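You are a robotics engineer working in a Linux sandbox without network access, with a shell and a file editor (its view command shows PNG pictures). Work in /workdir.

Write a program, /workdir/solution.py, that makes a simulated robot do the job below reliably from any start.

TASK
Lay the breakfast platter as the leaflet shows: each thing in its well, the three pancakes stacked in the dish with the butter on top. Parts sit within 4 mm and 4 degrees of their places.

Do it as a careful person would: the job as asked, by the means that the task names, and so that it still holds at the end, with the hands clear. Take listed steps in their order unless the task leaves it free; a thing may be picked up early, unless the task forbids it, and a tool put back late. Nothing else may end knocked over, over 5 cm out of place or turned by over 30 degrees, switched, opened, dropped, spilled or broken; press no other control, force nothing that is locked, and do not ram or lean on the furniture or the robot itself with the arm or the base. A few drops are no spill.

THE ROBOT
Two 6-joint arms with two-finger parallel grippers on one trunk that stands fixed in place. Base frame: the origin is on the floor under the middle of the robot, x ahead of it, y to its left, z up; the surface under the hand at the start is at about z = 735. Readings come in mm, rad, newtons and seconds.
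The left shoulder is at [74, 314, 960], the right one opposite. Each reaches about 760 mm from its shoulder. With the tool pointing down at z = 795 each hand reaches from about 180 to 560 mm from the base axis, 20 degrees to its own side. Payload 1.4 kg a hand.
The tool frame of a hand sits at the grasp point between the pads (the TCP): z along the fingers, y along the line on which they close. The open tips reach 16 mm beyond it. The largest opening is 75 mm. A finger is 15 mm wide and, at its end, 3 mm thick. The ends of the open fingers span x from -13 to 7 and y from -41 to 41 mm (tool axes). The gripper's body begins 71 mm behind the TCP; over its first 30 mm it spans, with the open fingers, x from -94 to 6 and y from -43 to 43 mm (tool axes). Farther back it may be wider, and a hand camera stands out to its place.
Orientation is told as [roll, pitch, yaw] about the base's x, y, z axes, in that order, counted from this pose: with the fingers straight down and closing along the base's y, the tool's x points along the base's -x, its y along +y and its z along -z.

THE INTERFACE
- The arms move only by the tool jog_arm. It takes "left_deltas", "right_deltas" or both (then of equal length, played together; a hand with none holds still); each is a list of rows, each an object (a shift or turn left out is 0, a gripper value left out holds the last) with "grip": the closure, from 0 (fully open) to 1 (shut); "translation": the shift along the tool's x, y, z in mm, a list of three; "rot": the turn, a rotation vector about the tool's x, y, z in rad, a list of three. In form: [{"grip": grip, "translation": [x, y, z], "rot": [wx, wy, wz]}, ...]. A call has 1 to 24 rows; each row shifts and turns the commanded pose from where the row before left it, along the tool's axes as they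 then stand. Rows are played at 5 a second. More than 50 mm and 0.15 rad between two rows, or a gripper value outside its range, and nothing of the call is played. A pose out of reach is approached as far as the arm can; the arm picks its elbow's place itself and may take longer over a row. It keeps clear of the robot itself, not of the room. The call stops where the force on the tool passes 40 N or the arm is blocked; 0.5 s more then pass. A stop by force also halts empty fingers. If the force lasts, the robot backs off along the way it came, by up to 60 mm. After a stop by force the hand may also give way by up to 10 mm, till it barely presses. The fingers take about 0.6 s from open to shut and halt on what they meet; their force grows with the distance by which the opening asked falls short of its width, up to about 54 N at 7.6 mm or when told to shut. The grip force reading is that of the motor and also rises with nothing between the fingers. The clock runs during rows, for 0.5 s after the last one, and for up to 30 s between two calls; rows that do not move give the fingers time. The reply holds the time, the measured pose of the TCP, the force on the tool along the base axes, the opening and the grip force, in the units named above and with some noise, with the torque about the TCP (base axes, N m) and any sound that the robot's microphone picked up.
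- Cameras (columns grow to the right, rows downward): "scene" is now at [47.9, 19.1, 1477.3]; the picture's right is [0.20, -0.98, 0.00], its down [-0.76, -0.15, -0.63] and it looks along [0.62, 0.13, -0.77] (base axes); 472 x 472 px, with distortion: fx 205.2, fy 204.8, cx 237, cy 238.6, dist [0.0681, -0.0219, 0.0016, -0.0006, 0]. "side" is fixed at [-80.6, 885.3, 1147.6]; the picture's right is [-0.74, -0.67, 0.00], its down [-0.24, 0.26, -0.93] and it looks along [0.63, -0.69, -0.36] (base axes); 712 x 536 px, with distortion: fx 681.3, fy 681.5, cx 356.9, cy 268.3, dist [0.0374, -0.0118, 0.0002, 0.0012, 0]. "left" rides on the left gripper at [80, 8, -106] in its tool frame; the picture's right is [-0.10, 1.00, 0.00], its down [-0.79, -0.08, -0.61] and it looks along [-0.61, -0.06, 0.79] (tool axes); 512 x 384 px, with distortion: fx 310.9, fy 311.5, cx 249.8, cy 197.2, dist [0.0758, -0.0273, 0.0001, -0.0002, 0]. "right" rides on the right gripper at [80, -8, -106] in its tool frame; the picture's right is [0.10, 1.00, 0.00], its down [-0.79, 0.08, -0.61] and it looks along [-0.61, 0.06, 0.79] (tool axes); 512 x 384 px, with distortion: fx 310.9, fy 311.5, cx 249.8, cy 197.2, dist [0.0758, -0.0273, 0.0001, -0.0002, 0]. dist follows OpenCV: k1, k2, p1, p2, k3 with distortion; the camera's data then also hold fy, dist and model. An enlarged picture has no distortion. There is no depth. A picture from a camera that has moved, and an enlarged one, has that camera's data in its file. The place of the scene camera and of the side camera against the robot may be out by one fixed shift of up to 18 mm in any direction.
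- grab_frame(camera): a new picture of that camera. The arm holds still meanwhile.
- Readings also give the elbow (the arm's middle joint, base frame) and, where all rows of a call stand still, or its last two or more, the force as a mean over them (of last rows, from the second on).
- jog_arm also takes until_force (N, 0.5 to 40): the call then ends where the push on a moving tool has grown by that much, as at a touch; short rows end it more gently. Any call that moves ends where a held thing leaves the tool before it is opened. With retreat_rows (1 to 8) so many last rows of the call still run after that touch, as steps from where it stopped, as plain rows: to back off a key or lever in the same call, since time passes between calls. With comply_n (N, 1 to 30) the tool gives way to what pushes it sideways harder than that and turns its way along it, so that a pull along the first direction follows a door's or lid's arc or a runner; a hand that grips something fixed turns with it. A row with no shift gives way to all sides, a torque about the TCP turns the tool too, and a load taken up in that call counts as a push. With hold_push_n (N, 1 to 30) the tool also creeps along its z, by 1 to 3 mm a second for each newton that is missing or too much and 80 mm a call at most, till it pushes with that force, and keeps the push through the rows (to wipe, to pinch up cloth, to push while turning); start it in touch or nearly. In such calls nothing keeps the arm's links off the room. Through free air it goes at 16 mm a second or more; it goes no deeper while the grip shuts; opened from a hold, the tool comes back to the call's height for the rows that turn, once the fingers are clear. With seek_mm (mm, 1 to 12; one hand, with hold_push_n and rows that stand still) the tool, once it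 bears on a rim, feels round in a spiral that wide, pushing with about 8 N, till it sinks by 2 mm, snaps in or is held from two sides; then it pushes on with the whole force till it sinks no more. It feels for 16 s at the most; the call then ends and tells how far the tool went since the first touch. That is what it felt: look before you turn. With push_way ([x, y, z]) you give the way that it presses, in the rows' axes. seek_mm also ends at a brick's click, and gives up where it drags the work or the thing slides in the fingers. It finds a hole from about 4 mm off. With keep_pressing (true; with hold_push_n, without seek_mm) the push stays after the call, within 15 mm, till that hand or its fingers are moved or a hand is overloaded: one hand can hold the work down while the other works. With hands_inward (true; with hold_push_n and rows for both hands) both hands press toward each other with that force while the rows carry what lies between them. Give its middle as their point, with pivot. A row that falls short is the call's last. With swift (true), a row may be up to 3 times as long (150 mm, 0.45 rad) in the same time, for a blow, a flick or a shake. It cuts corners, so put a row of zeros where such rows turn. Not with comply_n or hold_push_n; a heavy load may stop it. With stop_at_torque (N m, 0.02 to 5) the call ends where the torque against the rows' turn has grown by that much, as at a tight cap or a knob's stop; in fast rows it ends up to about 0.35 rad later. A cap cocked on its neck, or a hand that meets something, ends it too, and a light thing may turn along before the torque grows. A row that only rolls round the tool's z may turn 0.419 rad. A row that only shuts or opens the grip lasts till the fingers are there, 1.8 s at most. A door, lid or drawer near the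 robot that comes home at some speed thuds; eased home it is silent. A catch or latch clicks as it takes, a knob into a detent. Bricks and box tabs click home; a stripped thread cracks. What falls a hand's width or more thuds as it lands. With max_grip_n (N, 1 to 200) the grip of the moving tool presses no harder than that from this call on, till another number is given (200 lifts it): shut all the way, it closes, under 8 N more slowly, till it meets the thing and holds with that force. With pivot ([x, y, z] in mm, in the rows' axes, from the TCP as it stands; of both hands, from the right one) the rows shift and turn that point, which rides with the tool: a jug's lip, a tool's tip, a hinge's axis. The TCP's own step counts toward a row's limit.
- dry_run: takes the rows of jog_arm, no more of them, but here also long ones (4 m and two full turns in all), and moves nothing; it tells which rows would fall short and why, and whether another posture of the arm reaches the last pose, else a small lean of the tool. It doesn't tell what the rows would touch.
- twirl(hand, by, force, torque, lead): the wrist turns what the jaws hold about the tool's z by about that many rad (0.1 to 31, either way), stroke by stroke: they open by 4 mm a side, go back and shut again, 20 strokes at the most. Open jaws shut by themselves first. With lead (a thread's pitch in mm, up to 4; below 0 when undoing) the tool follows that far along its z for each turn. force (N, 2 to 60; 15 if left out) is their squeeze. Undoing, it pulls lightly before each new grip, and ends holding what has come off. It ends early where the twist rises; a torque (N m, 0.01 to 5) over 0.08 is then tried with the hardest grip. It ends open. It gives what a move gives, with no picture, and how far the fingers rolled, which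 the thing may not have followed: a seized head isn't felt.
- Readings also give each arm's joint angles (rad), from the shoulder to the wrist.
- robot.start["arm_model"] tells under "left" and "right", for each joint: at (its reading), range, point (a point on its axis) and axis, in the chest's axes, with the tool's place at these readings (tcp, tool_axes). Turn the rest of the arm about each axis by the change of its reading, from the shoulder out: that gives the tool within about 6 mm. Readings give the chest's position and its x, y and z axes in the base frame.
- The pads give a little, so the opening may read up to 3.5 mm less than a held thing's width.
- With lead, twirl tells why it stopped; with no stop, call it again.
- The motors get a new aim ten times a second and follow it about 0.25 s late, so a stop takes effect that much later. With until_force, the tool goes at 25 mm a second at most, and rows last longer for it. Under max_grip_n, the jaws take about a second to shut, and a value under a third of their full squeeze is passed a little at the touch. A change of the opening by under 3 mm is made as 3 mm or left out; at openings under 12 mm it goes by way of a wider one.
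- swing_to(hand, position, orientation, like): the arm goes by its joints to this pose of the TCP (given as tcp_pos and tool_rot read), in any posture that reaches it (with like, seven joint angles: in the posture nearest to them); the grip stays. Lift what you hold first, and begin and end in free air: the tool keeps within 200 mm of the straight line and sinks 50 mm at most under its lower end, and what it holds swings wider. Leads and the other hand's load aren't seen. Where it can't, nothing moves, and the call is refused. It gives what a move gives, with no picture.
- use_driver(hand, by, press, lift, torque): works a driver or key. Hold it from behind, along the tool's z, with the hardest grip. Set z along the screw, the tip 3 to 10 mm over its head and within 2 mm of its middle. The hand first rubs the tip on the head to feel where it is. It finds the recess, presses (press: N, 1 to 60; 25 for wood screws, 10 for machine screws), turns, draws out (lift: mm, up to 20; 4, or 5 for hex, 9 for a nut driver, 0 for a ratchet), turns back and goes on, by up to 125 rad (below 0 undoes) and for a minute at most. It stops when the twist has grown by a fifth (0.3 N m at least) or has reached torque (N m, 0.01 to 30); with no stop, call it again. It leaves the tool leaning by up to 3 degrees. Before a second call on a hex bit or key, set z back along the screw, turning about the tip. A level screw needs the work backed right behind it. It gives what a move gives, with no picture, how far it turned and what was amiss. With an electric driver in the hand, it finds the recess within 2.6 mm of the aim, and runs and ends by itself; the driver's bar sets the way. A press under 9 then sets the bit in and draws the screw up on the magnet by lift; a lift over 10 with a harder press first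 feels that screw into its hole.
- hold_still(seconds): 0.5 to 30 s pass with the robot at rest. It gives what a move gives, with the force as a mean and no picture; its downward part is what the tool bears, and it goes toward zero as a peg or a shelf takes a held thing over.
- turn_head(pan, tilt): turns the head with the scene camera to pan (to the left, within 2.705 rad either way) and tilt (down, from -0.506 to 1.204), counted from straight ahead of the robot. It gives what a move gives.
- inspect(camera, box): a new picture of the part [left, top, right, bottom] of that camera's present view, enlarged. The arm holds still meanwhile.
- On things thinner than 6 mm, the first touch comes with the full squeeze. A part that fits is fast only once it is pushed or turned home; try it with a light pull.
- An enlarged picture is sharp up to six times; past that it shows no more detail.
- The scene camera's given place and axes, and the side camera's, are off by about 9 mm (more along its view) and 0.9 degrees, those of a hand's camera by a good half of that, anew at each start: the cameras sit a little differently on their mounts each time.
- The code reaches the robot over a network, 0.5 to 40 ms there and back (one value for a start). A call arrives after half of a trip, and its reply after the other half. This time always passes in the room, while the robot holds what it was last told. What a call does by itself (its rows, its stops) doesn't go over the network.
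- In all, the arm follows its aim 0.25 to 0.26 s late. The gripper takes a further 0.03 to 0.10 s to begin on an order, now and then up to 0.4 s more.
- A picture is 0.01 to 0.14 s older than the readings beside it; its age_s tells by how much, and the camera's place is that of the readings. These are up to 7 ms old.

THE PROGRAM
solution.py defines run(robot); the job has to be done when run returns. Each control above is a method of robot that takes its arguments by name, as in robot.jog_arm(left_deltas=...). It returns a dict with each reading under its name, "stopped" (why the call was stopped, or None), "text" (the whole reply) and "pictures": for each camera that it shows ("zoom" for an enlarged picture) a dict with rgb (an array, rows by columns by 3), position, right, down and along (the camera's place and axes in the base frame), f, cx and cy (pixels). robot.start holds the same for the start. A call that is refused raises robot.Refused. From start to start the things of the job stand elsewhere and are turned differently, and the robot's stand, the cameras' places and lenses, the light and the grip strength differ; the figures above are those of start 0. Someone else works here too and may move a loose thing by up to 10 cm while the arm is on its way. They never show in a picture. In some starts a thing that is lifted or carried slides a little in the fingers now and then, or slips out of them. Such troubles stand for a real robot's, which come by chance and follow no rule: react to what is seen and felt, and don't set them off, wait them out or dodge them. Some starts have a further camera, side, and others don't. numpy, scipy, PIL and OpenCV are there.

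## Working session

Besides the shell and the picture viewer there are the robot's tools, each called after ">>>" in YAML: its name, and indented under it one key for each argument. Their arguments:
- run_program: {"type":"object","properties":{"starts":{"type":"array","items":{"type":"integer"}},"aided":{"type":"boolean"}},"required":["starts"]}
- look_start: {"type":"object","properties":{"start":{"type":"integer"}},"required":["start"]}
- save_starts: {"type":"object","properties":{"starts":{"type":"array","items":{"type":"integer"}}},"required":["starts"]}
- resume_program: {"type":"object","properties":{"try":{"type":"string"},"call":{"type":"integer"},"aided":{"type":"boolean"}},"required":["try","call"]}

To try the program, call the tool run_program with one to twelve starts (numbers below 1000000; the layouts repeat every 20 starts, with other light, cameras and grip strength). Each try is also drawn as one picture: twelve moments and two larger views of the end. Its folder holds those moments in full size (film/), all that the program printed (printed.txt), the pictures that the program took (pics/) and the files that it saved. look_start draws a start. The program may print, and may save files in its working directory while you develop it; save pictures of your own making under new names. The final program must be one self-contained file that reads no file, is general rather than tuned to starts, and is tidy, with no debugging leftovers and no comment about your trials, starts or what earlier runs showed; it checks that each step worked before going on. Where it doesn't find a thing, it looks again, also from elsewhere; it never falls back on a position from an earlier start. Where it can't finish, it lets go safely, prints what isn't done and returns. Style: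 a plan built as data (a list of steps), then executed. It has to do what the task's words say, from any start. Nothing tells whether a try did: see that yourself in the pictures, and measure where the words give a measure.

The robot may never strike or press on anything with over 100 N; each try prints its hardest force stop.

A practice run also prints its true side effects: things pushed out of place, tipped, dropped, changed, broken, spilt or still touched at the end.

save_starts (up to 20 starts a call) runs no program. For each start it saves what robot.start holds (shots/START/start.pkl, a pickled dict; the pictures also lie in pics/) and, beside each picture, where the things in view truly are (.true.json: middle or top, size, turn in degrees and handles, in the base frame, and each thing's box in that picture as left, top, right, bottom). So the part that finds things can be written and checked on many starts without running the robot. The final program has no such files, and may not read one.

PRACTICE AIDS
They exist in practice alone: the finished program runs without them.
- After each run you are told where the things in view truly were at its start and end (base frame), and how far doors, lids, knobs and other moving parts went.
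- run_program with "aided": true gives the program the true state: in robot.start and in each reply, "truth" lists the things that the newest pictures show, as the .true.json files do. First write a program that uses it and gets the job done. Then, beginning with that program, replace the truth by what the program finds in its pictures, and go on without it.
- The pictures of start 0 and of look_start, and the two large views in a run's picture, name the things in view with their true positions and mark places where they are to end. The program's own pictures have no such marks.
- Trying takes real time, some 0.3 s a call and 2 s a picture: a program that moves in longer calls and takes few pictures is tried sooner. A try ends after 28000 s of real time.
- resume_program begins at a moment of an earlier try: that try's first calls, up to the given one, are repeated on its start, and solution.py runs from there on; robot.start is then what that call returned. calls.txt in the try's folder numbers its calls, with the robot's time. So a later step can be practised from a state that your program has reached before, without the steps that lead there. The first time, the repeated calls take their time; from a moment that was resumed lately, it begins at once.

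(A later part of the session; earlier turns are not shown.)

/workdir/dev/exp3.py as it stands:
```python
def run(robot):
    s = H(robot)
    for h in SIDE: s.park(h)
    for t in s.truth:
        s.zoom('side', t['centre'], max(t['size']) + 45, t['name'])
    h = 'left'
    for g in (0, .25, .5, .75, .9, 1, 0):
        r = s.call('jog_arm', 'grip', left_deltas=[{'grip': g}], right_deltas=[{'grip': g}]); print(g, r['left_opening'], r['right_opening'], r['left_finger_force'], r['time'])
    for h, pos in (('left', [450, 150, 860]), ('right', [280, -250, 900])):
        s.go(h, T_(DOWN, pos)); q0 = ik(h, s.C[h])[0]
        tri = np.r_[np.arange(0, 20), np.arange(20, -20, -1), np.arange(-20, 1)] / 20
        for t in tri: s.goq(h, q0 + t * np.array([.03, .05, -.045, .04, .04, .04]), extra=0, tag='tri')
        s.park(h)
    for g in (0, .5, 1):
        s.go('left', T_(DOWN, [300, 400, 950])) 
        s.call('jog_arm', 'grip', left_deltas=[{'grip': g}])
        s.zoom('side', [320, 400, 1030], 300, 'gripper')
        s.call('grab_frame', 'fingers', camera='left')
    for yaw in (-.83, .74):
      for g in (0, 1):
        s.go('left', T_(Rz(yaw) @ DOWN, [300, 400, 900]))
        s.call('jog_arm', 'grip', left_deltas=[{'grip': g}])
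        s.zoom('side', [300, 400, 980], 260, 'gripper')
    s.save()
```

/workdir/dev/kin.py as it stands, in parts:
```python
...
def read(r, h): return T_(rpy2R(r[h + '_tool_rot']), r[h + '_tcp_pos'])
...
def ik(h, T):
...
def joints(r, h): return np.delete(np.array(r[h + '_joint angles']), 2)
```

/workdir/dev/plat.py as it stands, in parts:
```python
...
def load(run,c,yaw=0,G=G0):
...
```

```bash
cd /workdir; ls; ls dev runs; cat dev/kin.py
```

```text
dev
pics
runs
shots
solution.py
start0
dev:
cal.py
cam.py
exp1.py
exp2.py
exp3.py
exp4.py
exp5.py
harness.py
kin.py
plat.py
poses14.pkl
t1.py
tools_list.py
truth.py
vis.py

runs:
002_start0
003_start0
004_start14
005_start17
006_start3
007_start20
007_start24
007_start25
007_start27
008_start21
008_start22
008_start23
008_start26
008_start28
008_start29
008_start30
008_start31
009_start32
009_start33
009_start34
009_start35
009_start36
009_start37
009_start38
009_start39
import numpy as np, cv2
from scipy.spatial.transform import Rotation as Rot
DOWN = np.diag([-1., 1., -1.])
def rv(v): return cv2.Rodrigues(np.asarray(v, float))[0]
def logr(R): return Rot.from_matrix(R).as_rotvec()
def rpy2R(r): return Rot.from_euler('xyz', r).as_matrix() @ DOWN
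def R2rpy(R): return Rot.from_matrix(R @ DOWN.T).as_euler('xyz')
def T_(R, p):
    T = np.eye(4); T[:3, :3] = R; T[:3, 3] = p; return T
def read(r, h): return T_(rpy2R(r[h + '_tool_rot']), r[h + '_tcp_pos'])
def rows_to(A, B, mm=40, rad=0.12, n=None):
    w = logr(A[:3, :3].T @ B[:3, :3]); d = B[:3, 3] - A[:3, 3]
    n = n or max(1, int(np.ceil(max(np.linalg.norm(d) / mm, np.linalg.norm(w) / rad))))
    out = []; R = A[:3, :3]
    for i in range(n):
        out.append({'translation': list(R.T @ d / n), 'rot': list(w / n)}); R = R @ rv(w / n)
    return out
SIDE = {'left': 1., 'right': -1.}
LIM = np.array([[-2.583, 3.019], [-1.536, 2.059], [0.035, 3.054], [-1.536, 1.536], [0.035, 3.107], [-2.059, 2.059]])
TOOL0 = np.array([[0., 0, 1], [0, 1, 0], [-1, 0, 0]])
def Rx(a): c, s = np.cos(a), np.sin(a); return np.array([[1, 0, 0], [0, c, -s], [0, s, c]])
def Ry(a): c, s = np.cos(a), np.sin(a); return np.array([[c, 0, s], [0, 1, 0], [-s, 0, c]])
def Rz(a): c, s = np.cos(a), np.sin(a); return np.array([[c, -s, 0], [s, c, 0], [0, 0, 1]])
def chain(h, q):
    s = SIDE[h]; P = [np.array([60., 300 * s, 960])]; A = [np.array([0, 0, -s])]
    R = Rz(-s * q[0]); Rs = [R]
    for off, turn, ax in (((20, 0, 0), Ry(q[1]), (0, 1, 0)), ((0, 0, 264), Ry(q[2] - np.pi / 2), (0, 1, 0)), ((245, 0, 60), Ry(q[3]), (0, 1, 0)),
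                          ((74, 0, 0), Rz(s * (q[4] - np.pi / 2)), (0, 0, s)), ((0, 0, 0), Rx(-s * q[5]), (-s, 0, 0))):
        P.append(P[-1] + R @ off); A.append(R @ ax); R = R @ turn; Rs.append(R)
    R = R @ TOOL0
    return T_(R, P[-1] + R @ (44, 0, 166.3)), np.array(P), np.array(A), Rs
def fk(h, q): return chain(h, q)[0]
def ik(h, T):
    s = SIDE[h]; T = np.asarray(T); R = T[..., :3, :3]
    w = T[..., :3, 3] - R @ np.array([44, 0, 166.3]) - (60, 300 * s, 960)
    az = np.arctan2(w[..., 1], w[..., 0]); c, sn = np.cos(az), np.sin(az)
    rad = c[..., None] * R[..., 0, :] + sn[..., None] * R[..., 1, :]
    lat = -sn[..., None] * R[..., 0, :] + c[..., None] * R[..., 1, :]
    be = np.arcsin(np.clip(lat[..., 2], -1, 1)); ph = np.arctan2(-R[..., 2, 2], rad[..., 2])
    ph = (ph + np.pi / 2) % (2 * np.pi) - np.pi / 2
    ga = np.arctan2(lat[..., 0], lat[..., 1])
    u = np.hypot(w[..., 0], w[..., 1]) - 20 - 74 * np.cos(ph); v = w[..., 2] + 74 * np.sin(ph)
    d = np.hypot(u, v); L1, L2 = 264, np.hypot(245, 60)
    a2 = np.arctan2(u, v) - np.arccos(np.clip((L1 ** 2 + d ** 2 - L2 ** 2) / (2 * L1 * d), -1, 1))
    a3 = np.arccos(np.clip((d ** 2 - L1 ** 2 - L2 ** 2) / (2 * L1 * L2), -1, 1)) + np.arctan2(60, 245)
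    q = np.stack([-s * az, a2, a3, ph - a2 - a3 + np.pi / 2, s * be + np.pi / 2, -s * ga], -1)
    return q, L1 + L2 - d
def joints(r, h): return np.delete(np.array(r[h + '_joint angles']), 2)
```

```bash
cd /workdir; cat dev/harness.py dev/exp5.py dev/cam.py dev/vis.py dev/plat.py dev/cal.py dev/truth.py
```

```text
import pickle, time
LOG = []
class H:
    def __init__(s, robot):
        s.robot = robot; s.C = {h: read(robot.start, h) for h in SIDE}; s.truth = robot.start.get('truth')
        s.pics = dict(robot.start['pictures'])
    def call(s, name, tag=None, **k):
        r = getattr(s.robot, name)(**k)
        LOG.append(dict(name=name, tag=tag, k=k, r={a: b for a, b in r.items() if a not in ('pictures',)}, C={h: s.C[h].copy() for h in s.C}, pics=r.get('pictures')))
        if name == 'grab_frame': s.pics.update(r['pictures'])
        if r['stopped']: print('STOP', r['stopped'])
        return r
    def goq(s, h, q1, extra=3, tag=None, mm=40, rad=.12, **k):
        q0 = ik(h, s.C[h])[0]; n = 1
        while True:
            Ts = [s.C[h]] + [fk(h, q0 + (q1 - q0) * (i + 1) / n) for i in range(n)]
            if all(len(rows_to(a, b, mm, rad)) == 1 for a, b in zip(Ts, Ts[1:])): break
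            n += 1
        rows = [rows_to(a, b, n=1)[0] for a, b in zip(Ts, Ts[1:])] + [{}] * extra
        s.C[h] = Ts[-1]
        for i in range(0, len(rows), 24): r = s.call('jog_arm', tag, **{h + '_deltas': rows[i:i + 24]}, **k)
        return r
    def go(s, h, T, **k):
        q, m = ik(h, T); assert m > 0 and (q > LIM[:, 0]).all() and (q < LIM[:, 1]).all(), (q, m)
        return s.goq(h, q, **k)
    def park(s, h): return s.go(h, T_(Rz(SIDE[h] * .9) @ DOWN, [220, SIDE[h] * 540, 980]))
    def zoom(s, cam, X, size, tag=None):
        p = s.pics[cam]; d = np.array(X) - p['position']; z = d @ p['along']; x = np.array([d @ p['right'], d @ p['down']]) / z
        r2 = x @ x; u = x * (1 + p['dist'][0] * r2 + p['dist'][1] * r2 * r2) * p['f'] + (p['cx'], p['cy']); w = size / 2 / z * p['f']
        Hh, W = p['rgb'].shape[:2]; a = w * W / Hh
        try: s.call('inspect', tag, camera=cam, box=[int(max(u[0] - a, 0)), int(max(u[1] - w, 0)), int(min(u[0] + a, W)), int(min(u[1] + w, Hh))])
        except s.robot.Refused as e: print('refused', tag, e)
    def save(s): pickle.dump(LOG, open('log.pkl', 'wb'))
def run(robot):
    s = H(robot)
    for h in SIDE: s.park(h)
    s.call('turn_head', pan=0, tilt=1.05)
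    r = s.call('grab_frame', 'scene', camera='scene')
    truth = {}
    for t in s.truth + r['truth']: truth[(t['name'], tuple(t['centre']))] = t
    plat = np.array([t for t in truth.values() if t['name'] == 'breakfast platter'][0]['centre'])
    p = s.pics['scene']; f = p['f']; w = int(f * .62)
    for j in (0, 1):
        for i in (-1.5, -.5, .5):
            u, v = int(p['cx'] + i * (w - 4)), int(p['cy'] + f * .42 - (j + 1) * (w - 4) * (1 if j == 0 else .8))
            s.call('inspect', 'tile', camera='scene', box=[u, v, u + w, v + w])
    rng = np.random.default_rng(int(f * 10))
    for t in truth.values():
        if 'platter' not in t['name'] and 'board' not in t['name']: s.zoom('scene', t['centre'], max(200, max(t['size']) + 50), t['name'])
    for h in SIDE:
        for roll in np.linspace(-1.8, 1.8, 8):
            for _ in range(20000):
                pos = np.array([rng.uniform(230, 600), rng.uniform(-200, 330) * SIDE[h], rng.uniform(860, 940)])
                az = np.arctan2(pos[1] - 300 * SIDE[h], pos[0] - 60)
                R = Rz(az) @ rv([rng.uniform(-.6, .6), rng.uniform(-.6, .6), 0]) @ Rz(roll) @ DOWN
                q, m = ik(h, T_(R, pos))
                if m < 10 or (q < LIM[:, 0] + .1).any() or (q > LIM[:, 1] - .1).any(): continue
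                cam = pos + R @ (80, 8 * SIDE[h], -106); ray = R @ np.array([-.3, 0, .95])
                hit = cam + ray * (750 - cam[2]) / ray[2]
                pts = np.array([pos, cam, pos + R @ (-94, 43, -71), pos + R @ (-94, -43, -71)])
                if ray[2] > -.7 or np.abs(hit - plat)[0] > 60 or np.abs(hit - plat)[1] > 110 or pts[:, 2].min() < 870 or pts[:, 0].max() > plat[0] + 140 or pts[:, 0].min() < 220: continue
                s.goq(h, q); s.call('grab_frame', 'cal', camera=h); break
        ts = [t for t in truth.values() if 'platter' not in t['name'] and 'board' not in t['name'] and 0 < (t['centre'][1] - plat[1]) * SIDE[h] < 560]
        for t in sorted(ts, key=lambda t: t['centre'][0]):
            c = np.array(t['centre']); az = np.arctan2(c[1] - 300 * SIDE[h], c[0] - 60); yaw = rng.uniform(-.8, .8) if c[0] > 300 else rng.choice([-1.6, 1.6])
            for tilt in (0, .2, .4, .55, .7):
                R = Rz(az + yaw * (1 - tilt)) @ Ry(-tilt) @ DOWN; pos = c - R[:, 2] * (868 - c[2]) / -R[2, 2] * 1.0
                pos[:2] -= R[:2, 0] * 25
                q, m = ik(h, T_(R, pos))
                if m > 8 and (q > LIM[:, 0] + .05).all() and (q < LIM[:, 1] - .05).all():
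                    s.goq(h, q); s.call('grab_frame', t['name'], camera=h); s.zoom(h, c, max(t['size']) + 35, t['name']); break
        s.park(h)
    LOG.append(dict(name='truth', tag=None, truth=list(truth.values()), pics=None, start={k: v for k, v in robot.start.items()}))
    s.save()
from kin import *
class View:
    def __init__(s, p):
        s.rgb = p['rgb']; s.f = p['f']; s.fy = p.get('fy', p['f']); s.c = np.array([p['cx'], p['cy']], float)
        s.dist = np.array(p['dist'], float) if 'dist' in p else None
        R = np.stack([p['right'], p['down'], p['along']], 1); u, _, vt = np.linalg.svd(R)
        s.T = T_(u @ vt, p['position']); s.T0 = s.T.copy()
        s.h, s.w = s.rgb.shape[:2]
    def proj(s, X, T=None):
        T = s.T if T is None else T
        d = (X - T[:3, 3]) @ T[:3, :3]; x = d[..., :2] / np.maximum(d[..., 2:], 1e-3)
        if s.dist is not None:
            k1, k2, p1, p2 = s.dist[:4]; x = np.clip(x, -1.6, 1.6); a, b = x[..., 0], x[..., 1]; r2 = np.minimum(a * a + b * b, 2.5); g = 1 + k1 * r2 + k2 * r2 * r2
            x = np.stack([a * g + 2 * p1 * a * b + p2 * (r2 + 2 * a * a), b * g + p1 * (r2 + 2 * b * b) + 2 * p2 * a * b], -1)
        return x * (s.f, s.fy) + s.c
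    def rays(s, uv):
        x = (np.asarray(uv, float) - s.c) / (s.f, s.fy)
        if s.dist is not None:
            x = cv2.undistortPoints(x.reshape(-1, 1, 2), np.eye(3), s.dist).reshape(x.shape)
        return np.concatenate([x, np.ones(x.shape[:-1] + (1,))], -1) @ s.T[:3, :3].T
    def onplane(s, uv, z):
        d = s.rays(uv); return s.T[:3, 3] + d * ((z - s.T[2, 3]) / d[..., 2:])
def sample(im, uv):
    uv = uv.astype(np.float32); sh = uv.shape[:-1]; uv = uv.reshape(sh[0], -1, 2)
    return cv2.remap(im, uv[..., 0], uv[..., 1], cv2.INTER_LINEAR, borderMode=cv2.BORDER_REPLICATE).reshape(sh + im.shape[2:])
import cv2,numpy as np
def sheet(ims,cols,name,w=None,labels=None):
    out=[]
    for i,im in enumerate(ims):
        im=np.ascontiguousarray(im)
        if w: im=cv2.resize(im,(w,int(im.shape[0]*w/im.shape[1])),interpolation=cv2.INTER_AREA if w<im.shape[1] else cv2.INTER_CUBIC)
        if labels is not None: cv2.putText(im,str(labels[i]),(4,16),0,.5,(255,255,0),1,cv2.LINE_AA)
        out.append(im)
    H=max(i.shape[0] for i in out); W=max(i.shape[1] for i in out)
    rows=-(-len(out)//cols); S=np.zeros((rows*H,cols*W,3),np.uint8)
    for i,im in enumerate(out): S[i//cols*H:i//cols*H+im.shape[0],i%cols*W:i%cols*W+im.shape[1]]=im
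    cv2.imwrite('/workdir/pics/'+name+'.png',S[...,::-1])
import pickle,sys
from vis import *
from cam import *
from scipy.optimize import least_squares
np.set_printoptions(precision=2,suppress=True,linewidth=170)
G0=np.array([-40,0,56, 74,40,24, 74,-42,22, 62,-135,21, -62,-140,25, -20,146,67.5,14, -28,93,78,11.5, -28,-88,78,11.5])
def model(G):
    P=[];N=[];I=[]
    for i in range(5):
        x,y,r=G[3*i:3*i+3]; n=60 if i==0 else 28; a=np.arange(n)*2*np.pi/n; d=np.stack([np.cos(a),np.sin(a)],1)
        P.append((x,y)+r*d);N.append(d);I+=[i]*n
    for i in range(4):
        x,y,a,b=G[15+4*i:19+4*i] if i<3 else (0,0,115,180)
        e=4 if i<3 else 22
        for s in(-1,1):
            t=np.linspace(-1,1,18); P.append(np.stack([x+t*(a-e),y+s*b+0*t],1));N.append(np.tile([0,s],(18,1)));I+=[5+i]*18
            m=5 if i<3 else 30
            t=np.linspace(-1,1,m); P.append(np.stack([x+s*a+0*t,y+t*(b-e)],1));N.append(np.tile([s,0],(m,1)));I+=[5+i]*m
    P=np.vstack(P);N=np.vstack(N);I=np.array(I); N[I==8]*=-1
    return np.c_[P,0*I+750],np.c_[N,0*I],I
def move(T,x,piv): 
    R=rv(x[3:6]); return T_(R,piv-R@piv+x[:3])@T
def prep(v):
    g=v.rgb.astype(np.float32)+4; v.g=cv2.GaussianBlur(np.log(g[...,0]+g[...,1]),(0,0),.7)
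    wood=((g[...,0]>g[...,2]*1.35)&(g[...,0]>g[...,1]*1.08)).astype(np.uint8)
    v.ok=cv2.erode(cv2.morphologyEx(wood,cv2.MORPH_CLOSE,np.ones((5,5))),np.ones((7,7))).astype(np.float32)
def frame(v,P,N):
    u=v.proj(P); t=v.proj(P+np.cross(N,[0,0,1.]))-u; n=np.stack([t[:,1],-t[:,0]],1); n/=np.linalg.norm(n,axis=1,keepdims=True)+1e-9
    return u,n*np.sign(((v.proj(P+N)-u)*n).sum(1))[:,None]
def match(v,P,N,rad):
    u,n=frame(v,P,N); s=np.arange(-rad-1,rad+1.01,.5)
    pr=sample(v.g,u[:,None]+s[None,:,None]*n[:,None]); d=pr[:,2:]-pr[:,:-2]; s=s[1:-1]
    k=np.clip((d*np.exp(-.5*(s/rad/1.2)**2)).argmax(1),1,len(s)-2); i=np.arange(len(u)); a,b,c=d[i,k-1],d[i,k],d[i,k+1]
    off=s[k]+.5*np.clip(.5*(a-c)/np.minimum(a-2*b+c,-1e-6),-1,1); m=u+off[:,None]*n
    ok=(m>3).all(1)&(m<(v.w-4,v.h-4)).all(1)&(b>.02)&(sample(v.ok,m[:,None])[:,0]>.5)
    return m,n,ok*np.minimum(b/.06,1)
def coarse(v,P,N):
    gx=cv2.Sobel(v.g,-1,1,0)/8*v.ok;gy=cv2.Sobel(v.g,-1,0,1)/8*v.ok
    mag=np.hypot(gx,gy); k=np.minimum(mag,.05)/(mag+1e-6)*(mag>.012); gx=cv2.GaussianBlur(gx*k,(0,0),2);gy=cv2.GaussianBlur(gy*k,(0,0),2)
    best=(-1,)
    for a in np.radians(np.arange(-8,8.1,1.5)):
        v.T=v.T0@T_(Rz(a),[0,0,0]); u,n=frame(v,P,N); R=50
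        u=np.round(u).astype(int); ok=(u>=0).all(1)&(u<(v.w,v.h)).all(1)
        ax=np.zeros_like(gx);ay=ax.copy(); ax[u[ok,1],u[ok,0]]=n[ok,0]; ay[u[ok,1],u[ok,0]]=n[ok,1]
        sc=cv2.matchTemplate(np.pad(gx,R),ax,cv2.TM_CCORR)+cv2.matchTemplate(np.pad(gy,R),ay,cv2.TM_CCORR)
        _,m,_,loc=cv2.minMaxLoc(sc)
        if m>best[0]: best=(m,a,np.array(loc)-R)
    _,a,d=best; v.T=v.T0@T_(Rz(a)@rv([d[1]/v.f*.85,-d[0]/v.f*.85,0]),[0,0,0])
def track(v,P,N,rads=(10,8,6,4,3,2,2)):
    for rad in rads:
        m,n,w=match(v,P,N,rad); T=v.T
        f=lambda x:np.r_[((v.proj(P,move(T,x,T[:3,3]))-m)*n).sum(1)*w,(T[:3,3]+x[:3]-v.T0[:3,3])/100]
        r=least_squares(f,np.zeros(6),loss='cauchy',f_scale=rad/6,x_scale=[1,1,1,.003,.003,.003],max_nfev=10); v.T=move(T,r.x,T[:3,3])
    v.m,v.n,v.wt=m,n,w; v.res=r.fun[:-3]; v.J=r.jac
def load(run,c,yaw=0,G=G0):
    L=pickle.load(open(f'../runs/{run}/log.pkl','rb')); V=[]
    P,N,I=model(G); P=P@Rz(yaw).T+(c[0],c[1],0); N=N@Rz(yaw).T
    for i,l in enumerate(L):
        if l['name']=='grab_frame' and l['k']['camera']!='scene':
            h=l['k']['camera']; v=View(l['pics'][h]); v.hand=h; v.r=L[i-1]['r']; v.C=L[i-1]['C'][h]; prep(v); coarse(v,P,N); track(v,P,N); V.append(v)
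    Z=[View(l['pics']['zoom']) for l in L if l['name']=='inspect'][:3]
    for v in Z: v.hand='scene'; prep(v); coarse(v,P,N); track(v,P,N)
    return V,Z
if __name__=='__main__':
    c=np.array([365,25,0]); V,Z=load('004_start14',c); G=G0.copy()
    for it in range(4):
        H=np.zeros((27,27));b=np.zeros(27)
        P,N,I=model(G); P=P+c
        for v in V+Z:
            track(v,P,N,(2,2)); v.good=((np.abs(v.res)<.5)&(v.wt>0)).sum()/max((v.wt>0).sum(),1)
            if v.good<.75: continue
            w=v.wt/np.sqrt(1+(v.res/.3)**2); f=lambda G,x:((v.proj(model(G)[0]+c,move(v.T,x,v.T[:3,3]))-v.m)*v.n).sum(1)*w
            r=f(G,np.zeros(6)); Jg=np.stack([(f(G+e*.01,np.zeros(6))-r)/.01 for e in np.eye(27)],1); Jx=np.stack([(f(G,e*1e-5)-r)/1e-5 for e in np.eye(6)],1)
            Q=np.linalg.qr(Jx)[0]; Jg-=Q@(Q.T@Jg); r-=Q@(Q.T@r); H+=Jg.T@Jg;b+=Jg.T@r
        G=G-np.linalg.solve(H+1e-3*np.eye(27),b); print(G)
    for v in V[::4]+Z: print(v.hand,round(v.good,2),(v.wt>0).sum(),np.median(np.abs(v.res[v.wt>0])).round(2),(v.T[:3,3]-v.T0[:3,3]),np.degrees(logr(v.T0[:3,:3].T@v.T[:3,:3])))
    print([round(float(v.good),2) for v in V])
    pickle.dump([dict(hand=v.hand,T=v.T,T0=v.T0,r=v.r,C=v.C,good=v.good,J=v.J) for v in V],open('poses14.pkl','wb'))
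import pickle,sys
from cam import *
from scipy.optimize import least_squares
np.set_printoptions(precision=2,suppress=True,linewidth=190)
D=pickle.load(open(sys.argv[1] if len(sys.argv)>1 else 'poses14.pkl','rb'))
def grav(h,q):
    T,P,A,Rs=chain(h,q)
    com=[(P[1]+P[2])/2,(P[2]+P[3])/2,(P[3]+P[4])/2,P[4]+T[:3,:3]@(0,0,15),P[4]+T[:3,:3]@(10,0,70)]; m=[1.4,1.0,.45,.4,.6]
    tau=np.zeros(6)
    for j in range(1,6):
        for k in range(j-1,5): tau[j]+=np.cross(com[k]-P[j],[0,0,-9.81e-3*m[k]])@A[j]
    return tau
for h in SIDE:
    V=[d for d in D if d['hand']==h and d['good']>.9]
    for d in V:
        d['M']=read(d['r'],h); d['q']=ik(h,d['M'])[0]; d['qc']=ik(h,d['C'])[0]; d['mount']=np.linalg.inv(d['M'])@d['T0']; d['tau']=grav(h,d['q'])
    mt=T_(Rot.from_matrix([d['mount'][:3,:3] for d in V]).mean().as_matrix(),np.mean([d['mount'][:3,3] for d in V],0))
    print(h,mt[:3].round(4).tolist(),np.std([d['mount'][:3,3] for d in V],0))
    st=pickle.load(open('../shots/%s/start.pkl'%(sys.argv[2] if len(sys.argv)>2 else 14),'rb'))
    mt=np.linalg.inv(read(st,h))@View(st['pictures'][h]).T; print(mt[:3].round(4).tolist())
    for d in V: d['q']=ik(h,d['T0']@np.linalg.inv(mt))[0]
    def feats(d,names):
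        f={'c':np.ones(6),'g':d['tau'],'b':np.tanh((d['qc']-d['q'])/.004),'e':(d['qc']-d['q'])*50,'q':d['q']-[0,.6,1.5,.8,1.57,0],'s':np.tanh(d['tau']/.05)}
        return np.array([f[n] for n in names])
    def res(x,names,plat):
        out=[]
        for d in V:
            dq=(x[12:].reshape(-1,6)*feats(d,names)).sum(0)*np.pi/180
            Tt=fk(h,d['q']+dq)@T_(rv(x[3:6]*np.pi/180),x[:3]); Tm=d['T']@np.linalg.inv(mt)
            if plat: R=rv(x[9:12]*np.pi/180); piv=np.array([60,300*SIDE[h],920]); Tt=T_(R,x[6:9]+piv-R@piv)@Tt
            out.append(np.r_[Tm[:3,3]-Tt[:3,3],3*np.degrees(logr(Tm[:3,:3]@Tt[:3,:3].T))])
        return np.array(out)
    for names,plat in (('cb',0),('cgb',0),('cb',1),('ce',1),('cgb',1),('cge',1),('cgbe',1),('cgbs',1),('cgbq',1)):
        r=least_squares(lambda x:np.r_[res(x,names,plat).ravel(),x*.05],np.zeros(12+6*len(names)))
        e=res(r.x,names,plat); print(names,plat,'rms mm',e[:,:3].std(0),'deg',e[:,3:].std(0)/3)
        if names in('cgb','cgbe') and plat: print(r.x.reshape(-1,6))
import json,glob,pickle,numpy as np
SHORT={'blue coffee cup':'cup','blue pancake dish':'dish','boiled egg':'egg','breakfast platter':'platter','butter cube':'butter','corked syrup cruet':'cruet','dessert fork':'fork','egg spoon':'spoon','jam pot lid':'lid','mini pancake':'pancake','rolled red napkin':'napkin','white egg cup':'eggcup','white jam pot':'pot','green prep board':'board'}
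def things(s):
    seen={}; out=[]
    for f in sorted(glob.glob(f'/workdir/shots/{s}/pics/*.true.json')):
        for t in json.load(open(f))['things']:
            k=(t['name'],tuple(t['centre']))
            if k not in seen:
                seen[k]=1; t['short']=SHORT.get(t['name'],t['name']); out.append(t)
    return out
```

```bash
cd /workdir/dev; cat > t2.py <<'E'
import pickle,numpy as np
from kin import *
for run in ('009_start32','009_start35','008_start31'):
    L=pickle.load(open(f'../runs/{run}/log.pkl','rb'))
    print(run,len(L))
    for i,l in enumerate(L[:-1]):
        if l['name']=='jog_arm':
            h='left' if 'left_deltas' in l['k'] else 'right'
            M=read(l['r'],h); e=M[:3,3]-l['C'][h][:3,3]
            if l['r']['stopped'] or np.linalg.norm(e)>25: print(i,h,l['r']['stopped'],l['C'][h][:3,3].round(),e.round(), l['r']['text'][:300].replace('\n',' | '))
E
python t2.py | head -60; ls ../runs/009_start32 ../runs/009_start32/film
```

```text
009_start32 103
25 left None [350.   8. 881.] [ 65. 141.  25.] time: 13.9 | left_tcp_pos: [414.6, 148.3, 906.6] | left_tool_rot: [0.103, -0.255, -1.87] | left_contact_force: [0.3, 0.7, 2.0] | left_ft_torque: [0.15, 0.02, 0.02] | left_opening: 75.0 | left_finger_force: 0.1 | left_joint angles: [0.412, 0.36, 0.0, 1.674, 0.972, 1.33, -1.429] | left_elbow: [163.0, 254.9, 1207.1] | r
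45 left None [247. 415. 868.] [-45. -76.  -0.] time: 38.8 | left_tcp_pos: [201.5, 338.7, 867.5] | left_tool_rot: [0.009, 0.002, 1.346] | left_contact_force: [-1.7, -1.0, 1.3] | left_ft_torque: [0.05, 0.06, 0.04] | left_opening: 75.0 | left_finger_force: 0.1 | left_joint angles: [-0.49, -0.291, 0.0, 2.531, 0.909, 1.574, 0.855] | left_elbow: [11.0, 274.0, 1213.0]
46 left None [247. 415. 868.] [-46. -76.  -1.] time: 39.5 | left_tcp_pos: [201.2, 338.4, 867.4] | left_tool_rot: [0.007, 0.003, 1.332] | left_contact_force: [-2.3, -0.2, -0.2] | left_mean force: [-2.0, -0.89, 0.13] | left_ft_torque: [0.03, 0.08, 0.05] | left_opening: 75.0 | left_finger_force: 0.0 | left_joint angles: [-0.489, -0.29, 0.0, 2.531, 0.908, 1.573, 0.
49 left None [240. 181. 868.] [153. 299.   4.] time: 42.6 | left_tcp_pos: [392.6, 480.5, 872.5] | left_tool_rot: [0.003, -0.012, 0.197] | left_contact_force: [-5.6, -2.2, -0.9] | left_mean force: [-5.06, -2.55, -0.54] | left_ft_torque: [0.02, -0.07, 0.06] | left_opening: 75.0 | left_finger_force: 0.1 | left_joint angles: [-0.466, 0.618, 0.0, 1.442, 1.07, 1.571,
52 left None [336. 345. 868.] [-132.  109.    2.] time: 48.0 | left_tcp_pos: [204.7, 454.1, 869.6] | left_tool_rot: [0.003, -0.004, 2.688] | left_contact_force: [2.5, 2.4, 0.3] | left_mean force: [2.62, 2.52, 1.0] | left_ft_torque: [-0.02, 0.03, -0.04] | left_opening: 75.0 | left_finger_force: 0.0 | left_joint angles: [-1.023, -0.164, 0.0, 2.428, 0.881, 1.573, 1.6
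53 left None [336. 345. 868.] [-132.  109.    2.] time: 48.7 | left_tcp_pos: [204.7, 454.1, 869.6] | left_tool_rot: [0.003, -0.004, 2.689] | left_contact_force: [3.6, 2.5, 0.6] | left_mean force: [2.7, 2.92, 0.39] | left_ft_torque: [-0.02, 0.04, -0.08] | left_opening: 75.0 | left_finger_force: 0.0 | left_joint angles: [-1.023, -0.164, 0.0, 2.428, 0.881, 1.573, 1.6
55 left None [443. 227. 868.] [-215.  381.    2.] time: 51.0 | left_tcp_pos: [227.7, 608.3, 870.0] | left_tool_rot: [-0.004, -0.007, 2.073] | left_contact_force: [-2.6, -6.1, -1.0] | left_mean force: [-1.55, -4.87, -0.49] | left_ft_torque: [0.05, -0.02, 0.05] | left_opening: 75.0 | left_finger_force: 0.1 | left_joint angles: [-1.169, 0.463, 0.0, 1.696, 0.977, 1.57
57 left None [509. 166. 868.] [-277.  534.    5.] time: 53.6 | left_tcp_pos: [232.1, 699.7, 873.4] | left_tool_rot: [0.001, -0.017, 1.333] | left_contact_force: [-3.4, -7.9, -0.2] | left_mean force: [-3.07, -7.7, -1.26] | left_ft_torque: [0.05, 0.03, 0.04] | left_opening: 75.0 | left_finger_force: 0.0 | left_joint angles: [-1.178, 0.876, 0.0, 0.993, 1.255, 1.574, 
59 left None [516. 384. 868.] [-455.  183.   -2.] time: 57.5 | left_tcp_pos: [60.7, 567.0, 866.2] | left_tool_rot: [0.018, 0.004, 2.943] | left_contact_force: [-0.4, 4.1, 0.3] | left_mean force: [-0.02, 4.24, 0.3] | left_ft_torque: [-0.07, 0.02, -0.07] | left_opening: 75.0 | left_finger_force: 0.0 | left_joint angles: [-1.723, 0.147, 0.0, 2.138, 0.874, 1.574, 1.22
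61 left None [220. 540. 980.] [-185. -111.  -46.] time: 59.0 | left_tcp_pos: [34.6, 429.4, 933.6] | left_tool_rot: [-0.026, -0.019, 3.046] | left_contact_force: [0.9, 2.4, 1.7] | left_ft_torque: [0.1, 0.02, -0.01] | left_opening: 75.0 | left_finger_force: 0.0 | left_joint angles: [-2.047, -0.511, 0.0, 2.384, 1.236, 1.574, 1.0] | left_elbow: [110.3, 203.0, 1190.1] | 
009_start35 105
24 left None [330.   7. 925.] [ 66. 138.  -3.] time: 14.4 | left_tcp_pos: [396.8, 145.6, 921.8] | left_tool_rot: [0.197, -0.349, -1.905] | left_contact_force: [5.8, -1.0, 1.0] | left_ft_torque: [0.12, 0.07, 0.09] | left_opening: 75.0 | left_finger_force: 0.1 | left_joint angles: [0.396, 0.206, 0.0, 1.829, 0.874, 1.243, -1.435] | left_elbow: [127.9, 271.0, 1218.
44 left None [249. 407. 868.] [ -43. -130.   -1.] time: 37.3 | left_tcp_pos: [206.3, 277.4, 866.7] | left_tool_rot: [0.0, 0.028, 0.249] | left_contact_force: [-4.1, -1.4, -0.4] | left_ft_torque: [-0.06, 0.07, 0.03] | left_opening: 75.0 | left_finger_force: 0.0 | left_joint angles: [0.054, -0.188, 0.0, 2.466, 0.89, 1.562, 0.302] | left_elbow: [29.9, 302.0, 1219.0] | 
47 left None [287. 196. 868.] [110.  49.   2.] time: 41.1 | left_tcp_pos: [396.6, 245.1, 870.0] | left_tool_rot: [-0.004, 0.014, 1.993] | left_contact_force: [-4.7, 1.0, -0.8] | left_ft_torque: [-0.06, -0.05, -0.03] | left_opening: 75.0 | left_finger_force: 0.0 | left_joint angles: [0.042, 0.258, 0.0, 1.984, 0.888, 1.56, 2.035] | left_elbow: [147.0, 296.0, 1215
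50 left None [295. 258. 868.] [57. 32.  2.] time: 46.5 | left_tcp_pos: [352.2, 290.1, 869.6] | left_tool_rot: [-0.003, -0.014, -0.704] | left_contact_force: [-4.0, 1.7, -0.5] | left_ft_torque: [-0.06, -0.02, 0.05] | left_opening: 75.0 | left_finger_force: 0.1 | left_joint angles: [0.112, 0.29, 0.0, 1.939, 0.902, 1.56, -0.59] | left_elbow: [154.9, 289.0, 1212
51 left None [295. 258. 868.] [57. 32.  2.] time: 47.5 | left_tcp_pos: [352.5, 290.2, 869.6] | left_tool_rot: [-0.004, -0.014, -0.709] | left_contact_force: [-4.2, 0.9, -0.7] | left_mean force: [-3.94, 1.11, -0.25] | left_ft_torque: [-0.06, -0.03, 0.06] | left_opening: 75.0 | left_finger_force: 0.0 | left_joint angles: [0.112, 0.29, 0.0, 1.939, 0.902, 1.56, 
54 left None [333. 374. 868.] [-52.  14.  -0.] time: 51.5 | left_tcp_pos: [280.7, 387.9, 867.6] | left_tool_rot: [0.009, 0.026, 0.88] | left_contact_force: [4.8, 0.9, -0.7] | left_mean force: [3.7, 1.4, -0.09] | left_ft_torque: [-0.01, 0.01, -0.05] | left_opening: 75.0 | left_finger_force: 0.2 | left_joint angles: [-0.457, 0.147, 0.0, 2.135, 0.887, 1.567, 0.422
57 left None [408. 295. 868.] [-18. 108.   2.] time: 53.9 | left_tcp_pos: [389.7, 402.9, 870.2] | left_tool_rot: [-0.014, -0.002, 1.536] | left_contact_force: [-5.9, -1.8, -1.1] | left_mean force: [-4.86, -1.5, -0.67] | left_ft_torque: [0.01, -0.05, -0.06] | left_opening: 75.0 | left_finger_force: 0.1 | left_joint angles: [-0.419, 0.405, 0.0, 1.778, 0.944, 1.56
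59 left None [491. 437. 868.] [-164.  115.    4.] time: 56.0 | left_tcp_pos: [326.4, 552.3, 872.3] | left_tool_rot: [-0.005, -0.007, 1.604] | left_contact_force: [-2.5, -5.2, -0.4] | left_mean force: [-3.89, -4.36, -0.5] | left_ft_torque: [0.05, -0.01, 0.05] | left_opening: 75.0 | left_finger_force: 0.0 | left_joint angles: [-0.841, 0.532, 0.0, 1.578, 1.021, 1.573
62 left None [220. 540. 980.] [-136. -138.    3.] time: 59.0 | left_tcp_pos: [84.3, 402.5, 983.2] | left_tool_rot: [0.0, -0.017, 1.845] | left_contact_force: [2.2, 0.8, 2.2] | left_mean force: [2.21, 1.24, 1.9] | left_ft_torque: [0.05, 0.03, 0.05] | left_opening: 75.0 | left_finger_force: 0.0 | left_joint angles: [-1.48, -0.508, 0.0, 2.187, 1.449, 1.576, 0.365] | le
86 right None [ 283. -305.  868.] [-19. -22.  -1.] time: 98.2 | left_tcp_pos: [83.7, 400.1, 981.3] | left_tool_rot: [0.002, -0.007, 1.847] | left_contact_force: [1.2, 0.8, 0.7] | left_ft_torque: [0.04, 0.05, 0.03] | left_opening: 75.0 | left_finger_force: 0.1 | left_joint angles: [-1.484, -0.51, 0.0, 2.196, 1.45, 1.576, 0.363] | left_elbow: [51.0, 191.9, 1189.8] | ri
008_start31 103
24 left None [464.  73. 926.] [ 9. 88.  9.] time: 13.2 | left_tcp_pos: [472.4, 160.9, 935.2] | left_tool_rot: [0.056, 0.381, -1.922] | left_contact_force: [-6.1, 4.9, -1.3] | left_ft_torque: [-0.06, 0.05, 0.05] | left_opening: 75.1 | left_finger_force: 0.1 | left_joint angles: [0.562, 0.679, 0.0, 1.206, 1.281, 1.955, -1.365] | left_elbow: [216.9, 200.9, 1166
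../runs/009_start32:
calls.txt
film
film.png
log.pkl
pics
printed.txt
solution.py

../runs/009_start32/film:
00_0s.png
01_8s.png
02_14s.png
03_26s.png
04_40s.png
05_54s.png
06_59s.png
07_71s.png
08_85s.png
09_96s.png
10_103s.png
11_112s.png
```

View /workdir/start0/pics/000_scene.png

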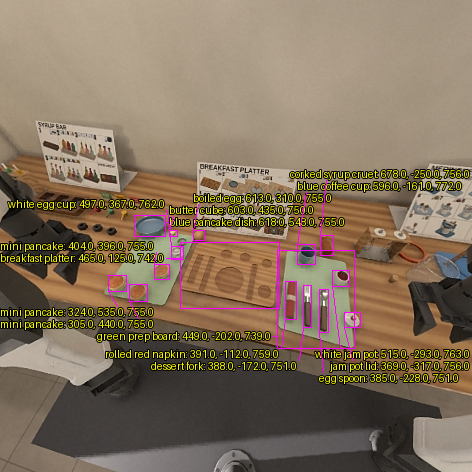

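View /workdir/start0/pics/000_side.png

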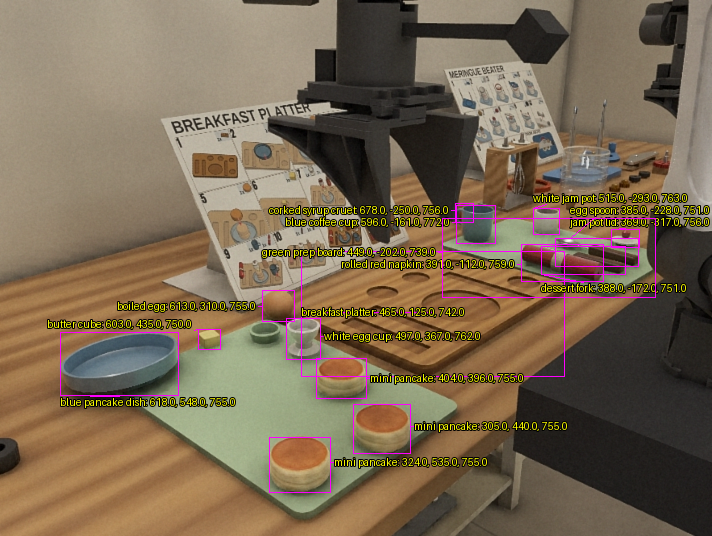

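```bash
cd /workdir/dev; cat > t2.py <<'E'
import pickle,numpy as np
from kin import *
np.set_printoptions(precision=2,suppress=True,linewidth=170)
for run,idx in (('009_start32',(23,24,25,27)),('009_start35',(22,23,24,26,44,86)),('008_start31',(22,23,24,26))):
    L=pickle.load(open(f'../runs/{run}/log.pkl','rb'))
    for i in idx:
        l=L[i]
        if l['name']!='jog_arm': continue
        h='left' if 'left_deltas' in l['k'] else 'right'
        print(run,i,len(l['k'][h+'_deltas']),l['C'][h][:3,3],read(l['r'],h)[:3,3],ik(h,l['C'][h])[0],joints(l['r'],h),[ (k,v) for k,v in l['r'].items() if not k.startswith(('left','right','chest','truth','text'))])
        print('    ',[x for x in l['r']['text'].split('\n') if not x.startswith(('left_','right_','chest','time','head'))])
E
python t2.py; sed -n 20,32p ../runs/009_start32/calls.txt | cut -c1-250
```

```text
009_start32 25 24 [349.93   7.72 881.39] [414.6 148.3 906.6] [ 0.76  0.41  1.72  0.86  1.25 -1.8 ] [ 0.41  0.36  1.67  0.97  1.33 -1.43] [('stopped', None), ('time', 13.9), ('head pan, tilt', [-0.002, 1.052])]
     ["left joints allow a turn about the tool's z of: [0.524, -3.665]"]
009_start35 24 24 [330.39   7.42 925.2 ] [396.8 145.6 921.8] [ 0.75  0.18  1.91  0.73  1.14 -1.8 ] [ 0.4   0.21  1.83  0.87  1.24 -1.44] [('stopped', None), ('time', 14.4), ('head pan, tilt', [0.002, 1.051])]
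     ["left joints allow a turn about the tool's z of: [0.524, -3.665]"]
009_start35 44 19 [249.16 407.4  868.  ] [206.3 277.4 866.7] [-0.32 -0.07  2.36  0.86  1.57 -1.29] [ 0.05 -0.19  2.47  0.89  1.56  0.3 ] [('stopped', None), ('time', 37.3), ('head pan, tilt', [0.002, 1.051])]
     ["left hand out of reach, approached as far as the arm can: row 7 (row 7: the arm would meet the robot's body; short by 12.0 mm and 0.122 rad)", "left joints allow a turn about the tool's z of: [0.0, -1.745]"]
009_start35 86 24 [ 282.65 -305.14  868.  ] [ 263.4 -326.8  866.6] [ 0.17 -0.05  2.34  0.86  1.57 -1.3 ] [ 0.01 -0.03  2.32  0.86  1.55 -0.81] [('stopped', None), ('time', 98.2), ('head pan, tilt', [0.002, 1.051])]
     ["right joints allow a turn about the tool's z of: [3.142, -1.222]"]
008_start31 24 24 [463.76  73.27 926.16] [472.4 160.9 935.2] [ 0.76  0.76  1.13  1.27  2.03 -1.55] [ 0.56  0.68  1.21  1.28  1.96 -1.36] [('stopped', None), ('time', 13.2), ('head pan, tilt', [-0.002, 1.052])]
     ["left joints allow a turn about the tool's z of: [0.524, -3.491]"]
20 8.4 s inspect
21 8.5 s inspect
22 8.5 s inspect
23 8.5 s inspect
24 8.5 s inspect
25 8.5 s inspect
26 13.9 s jog_arm
27 16.2 s jog_arm
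28 16.2 s grab_frame
29 18.3 s jog_arm
30 18.3 s grab_frame
31 21.2 s jog_arm
32 21.3 s grab_frame
```

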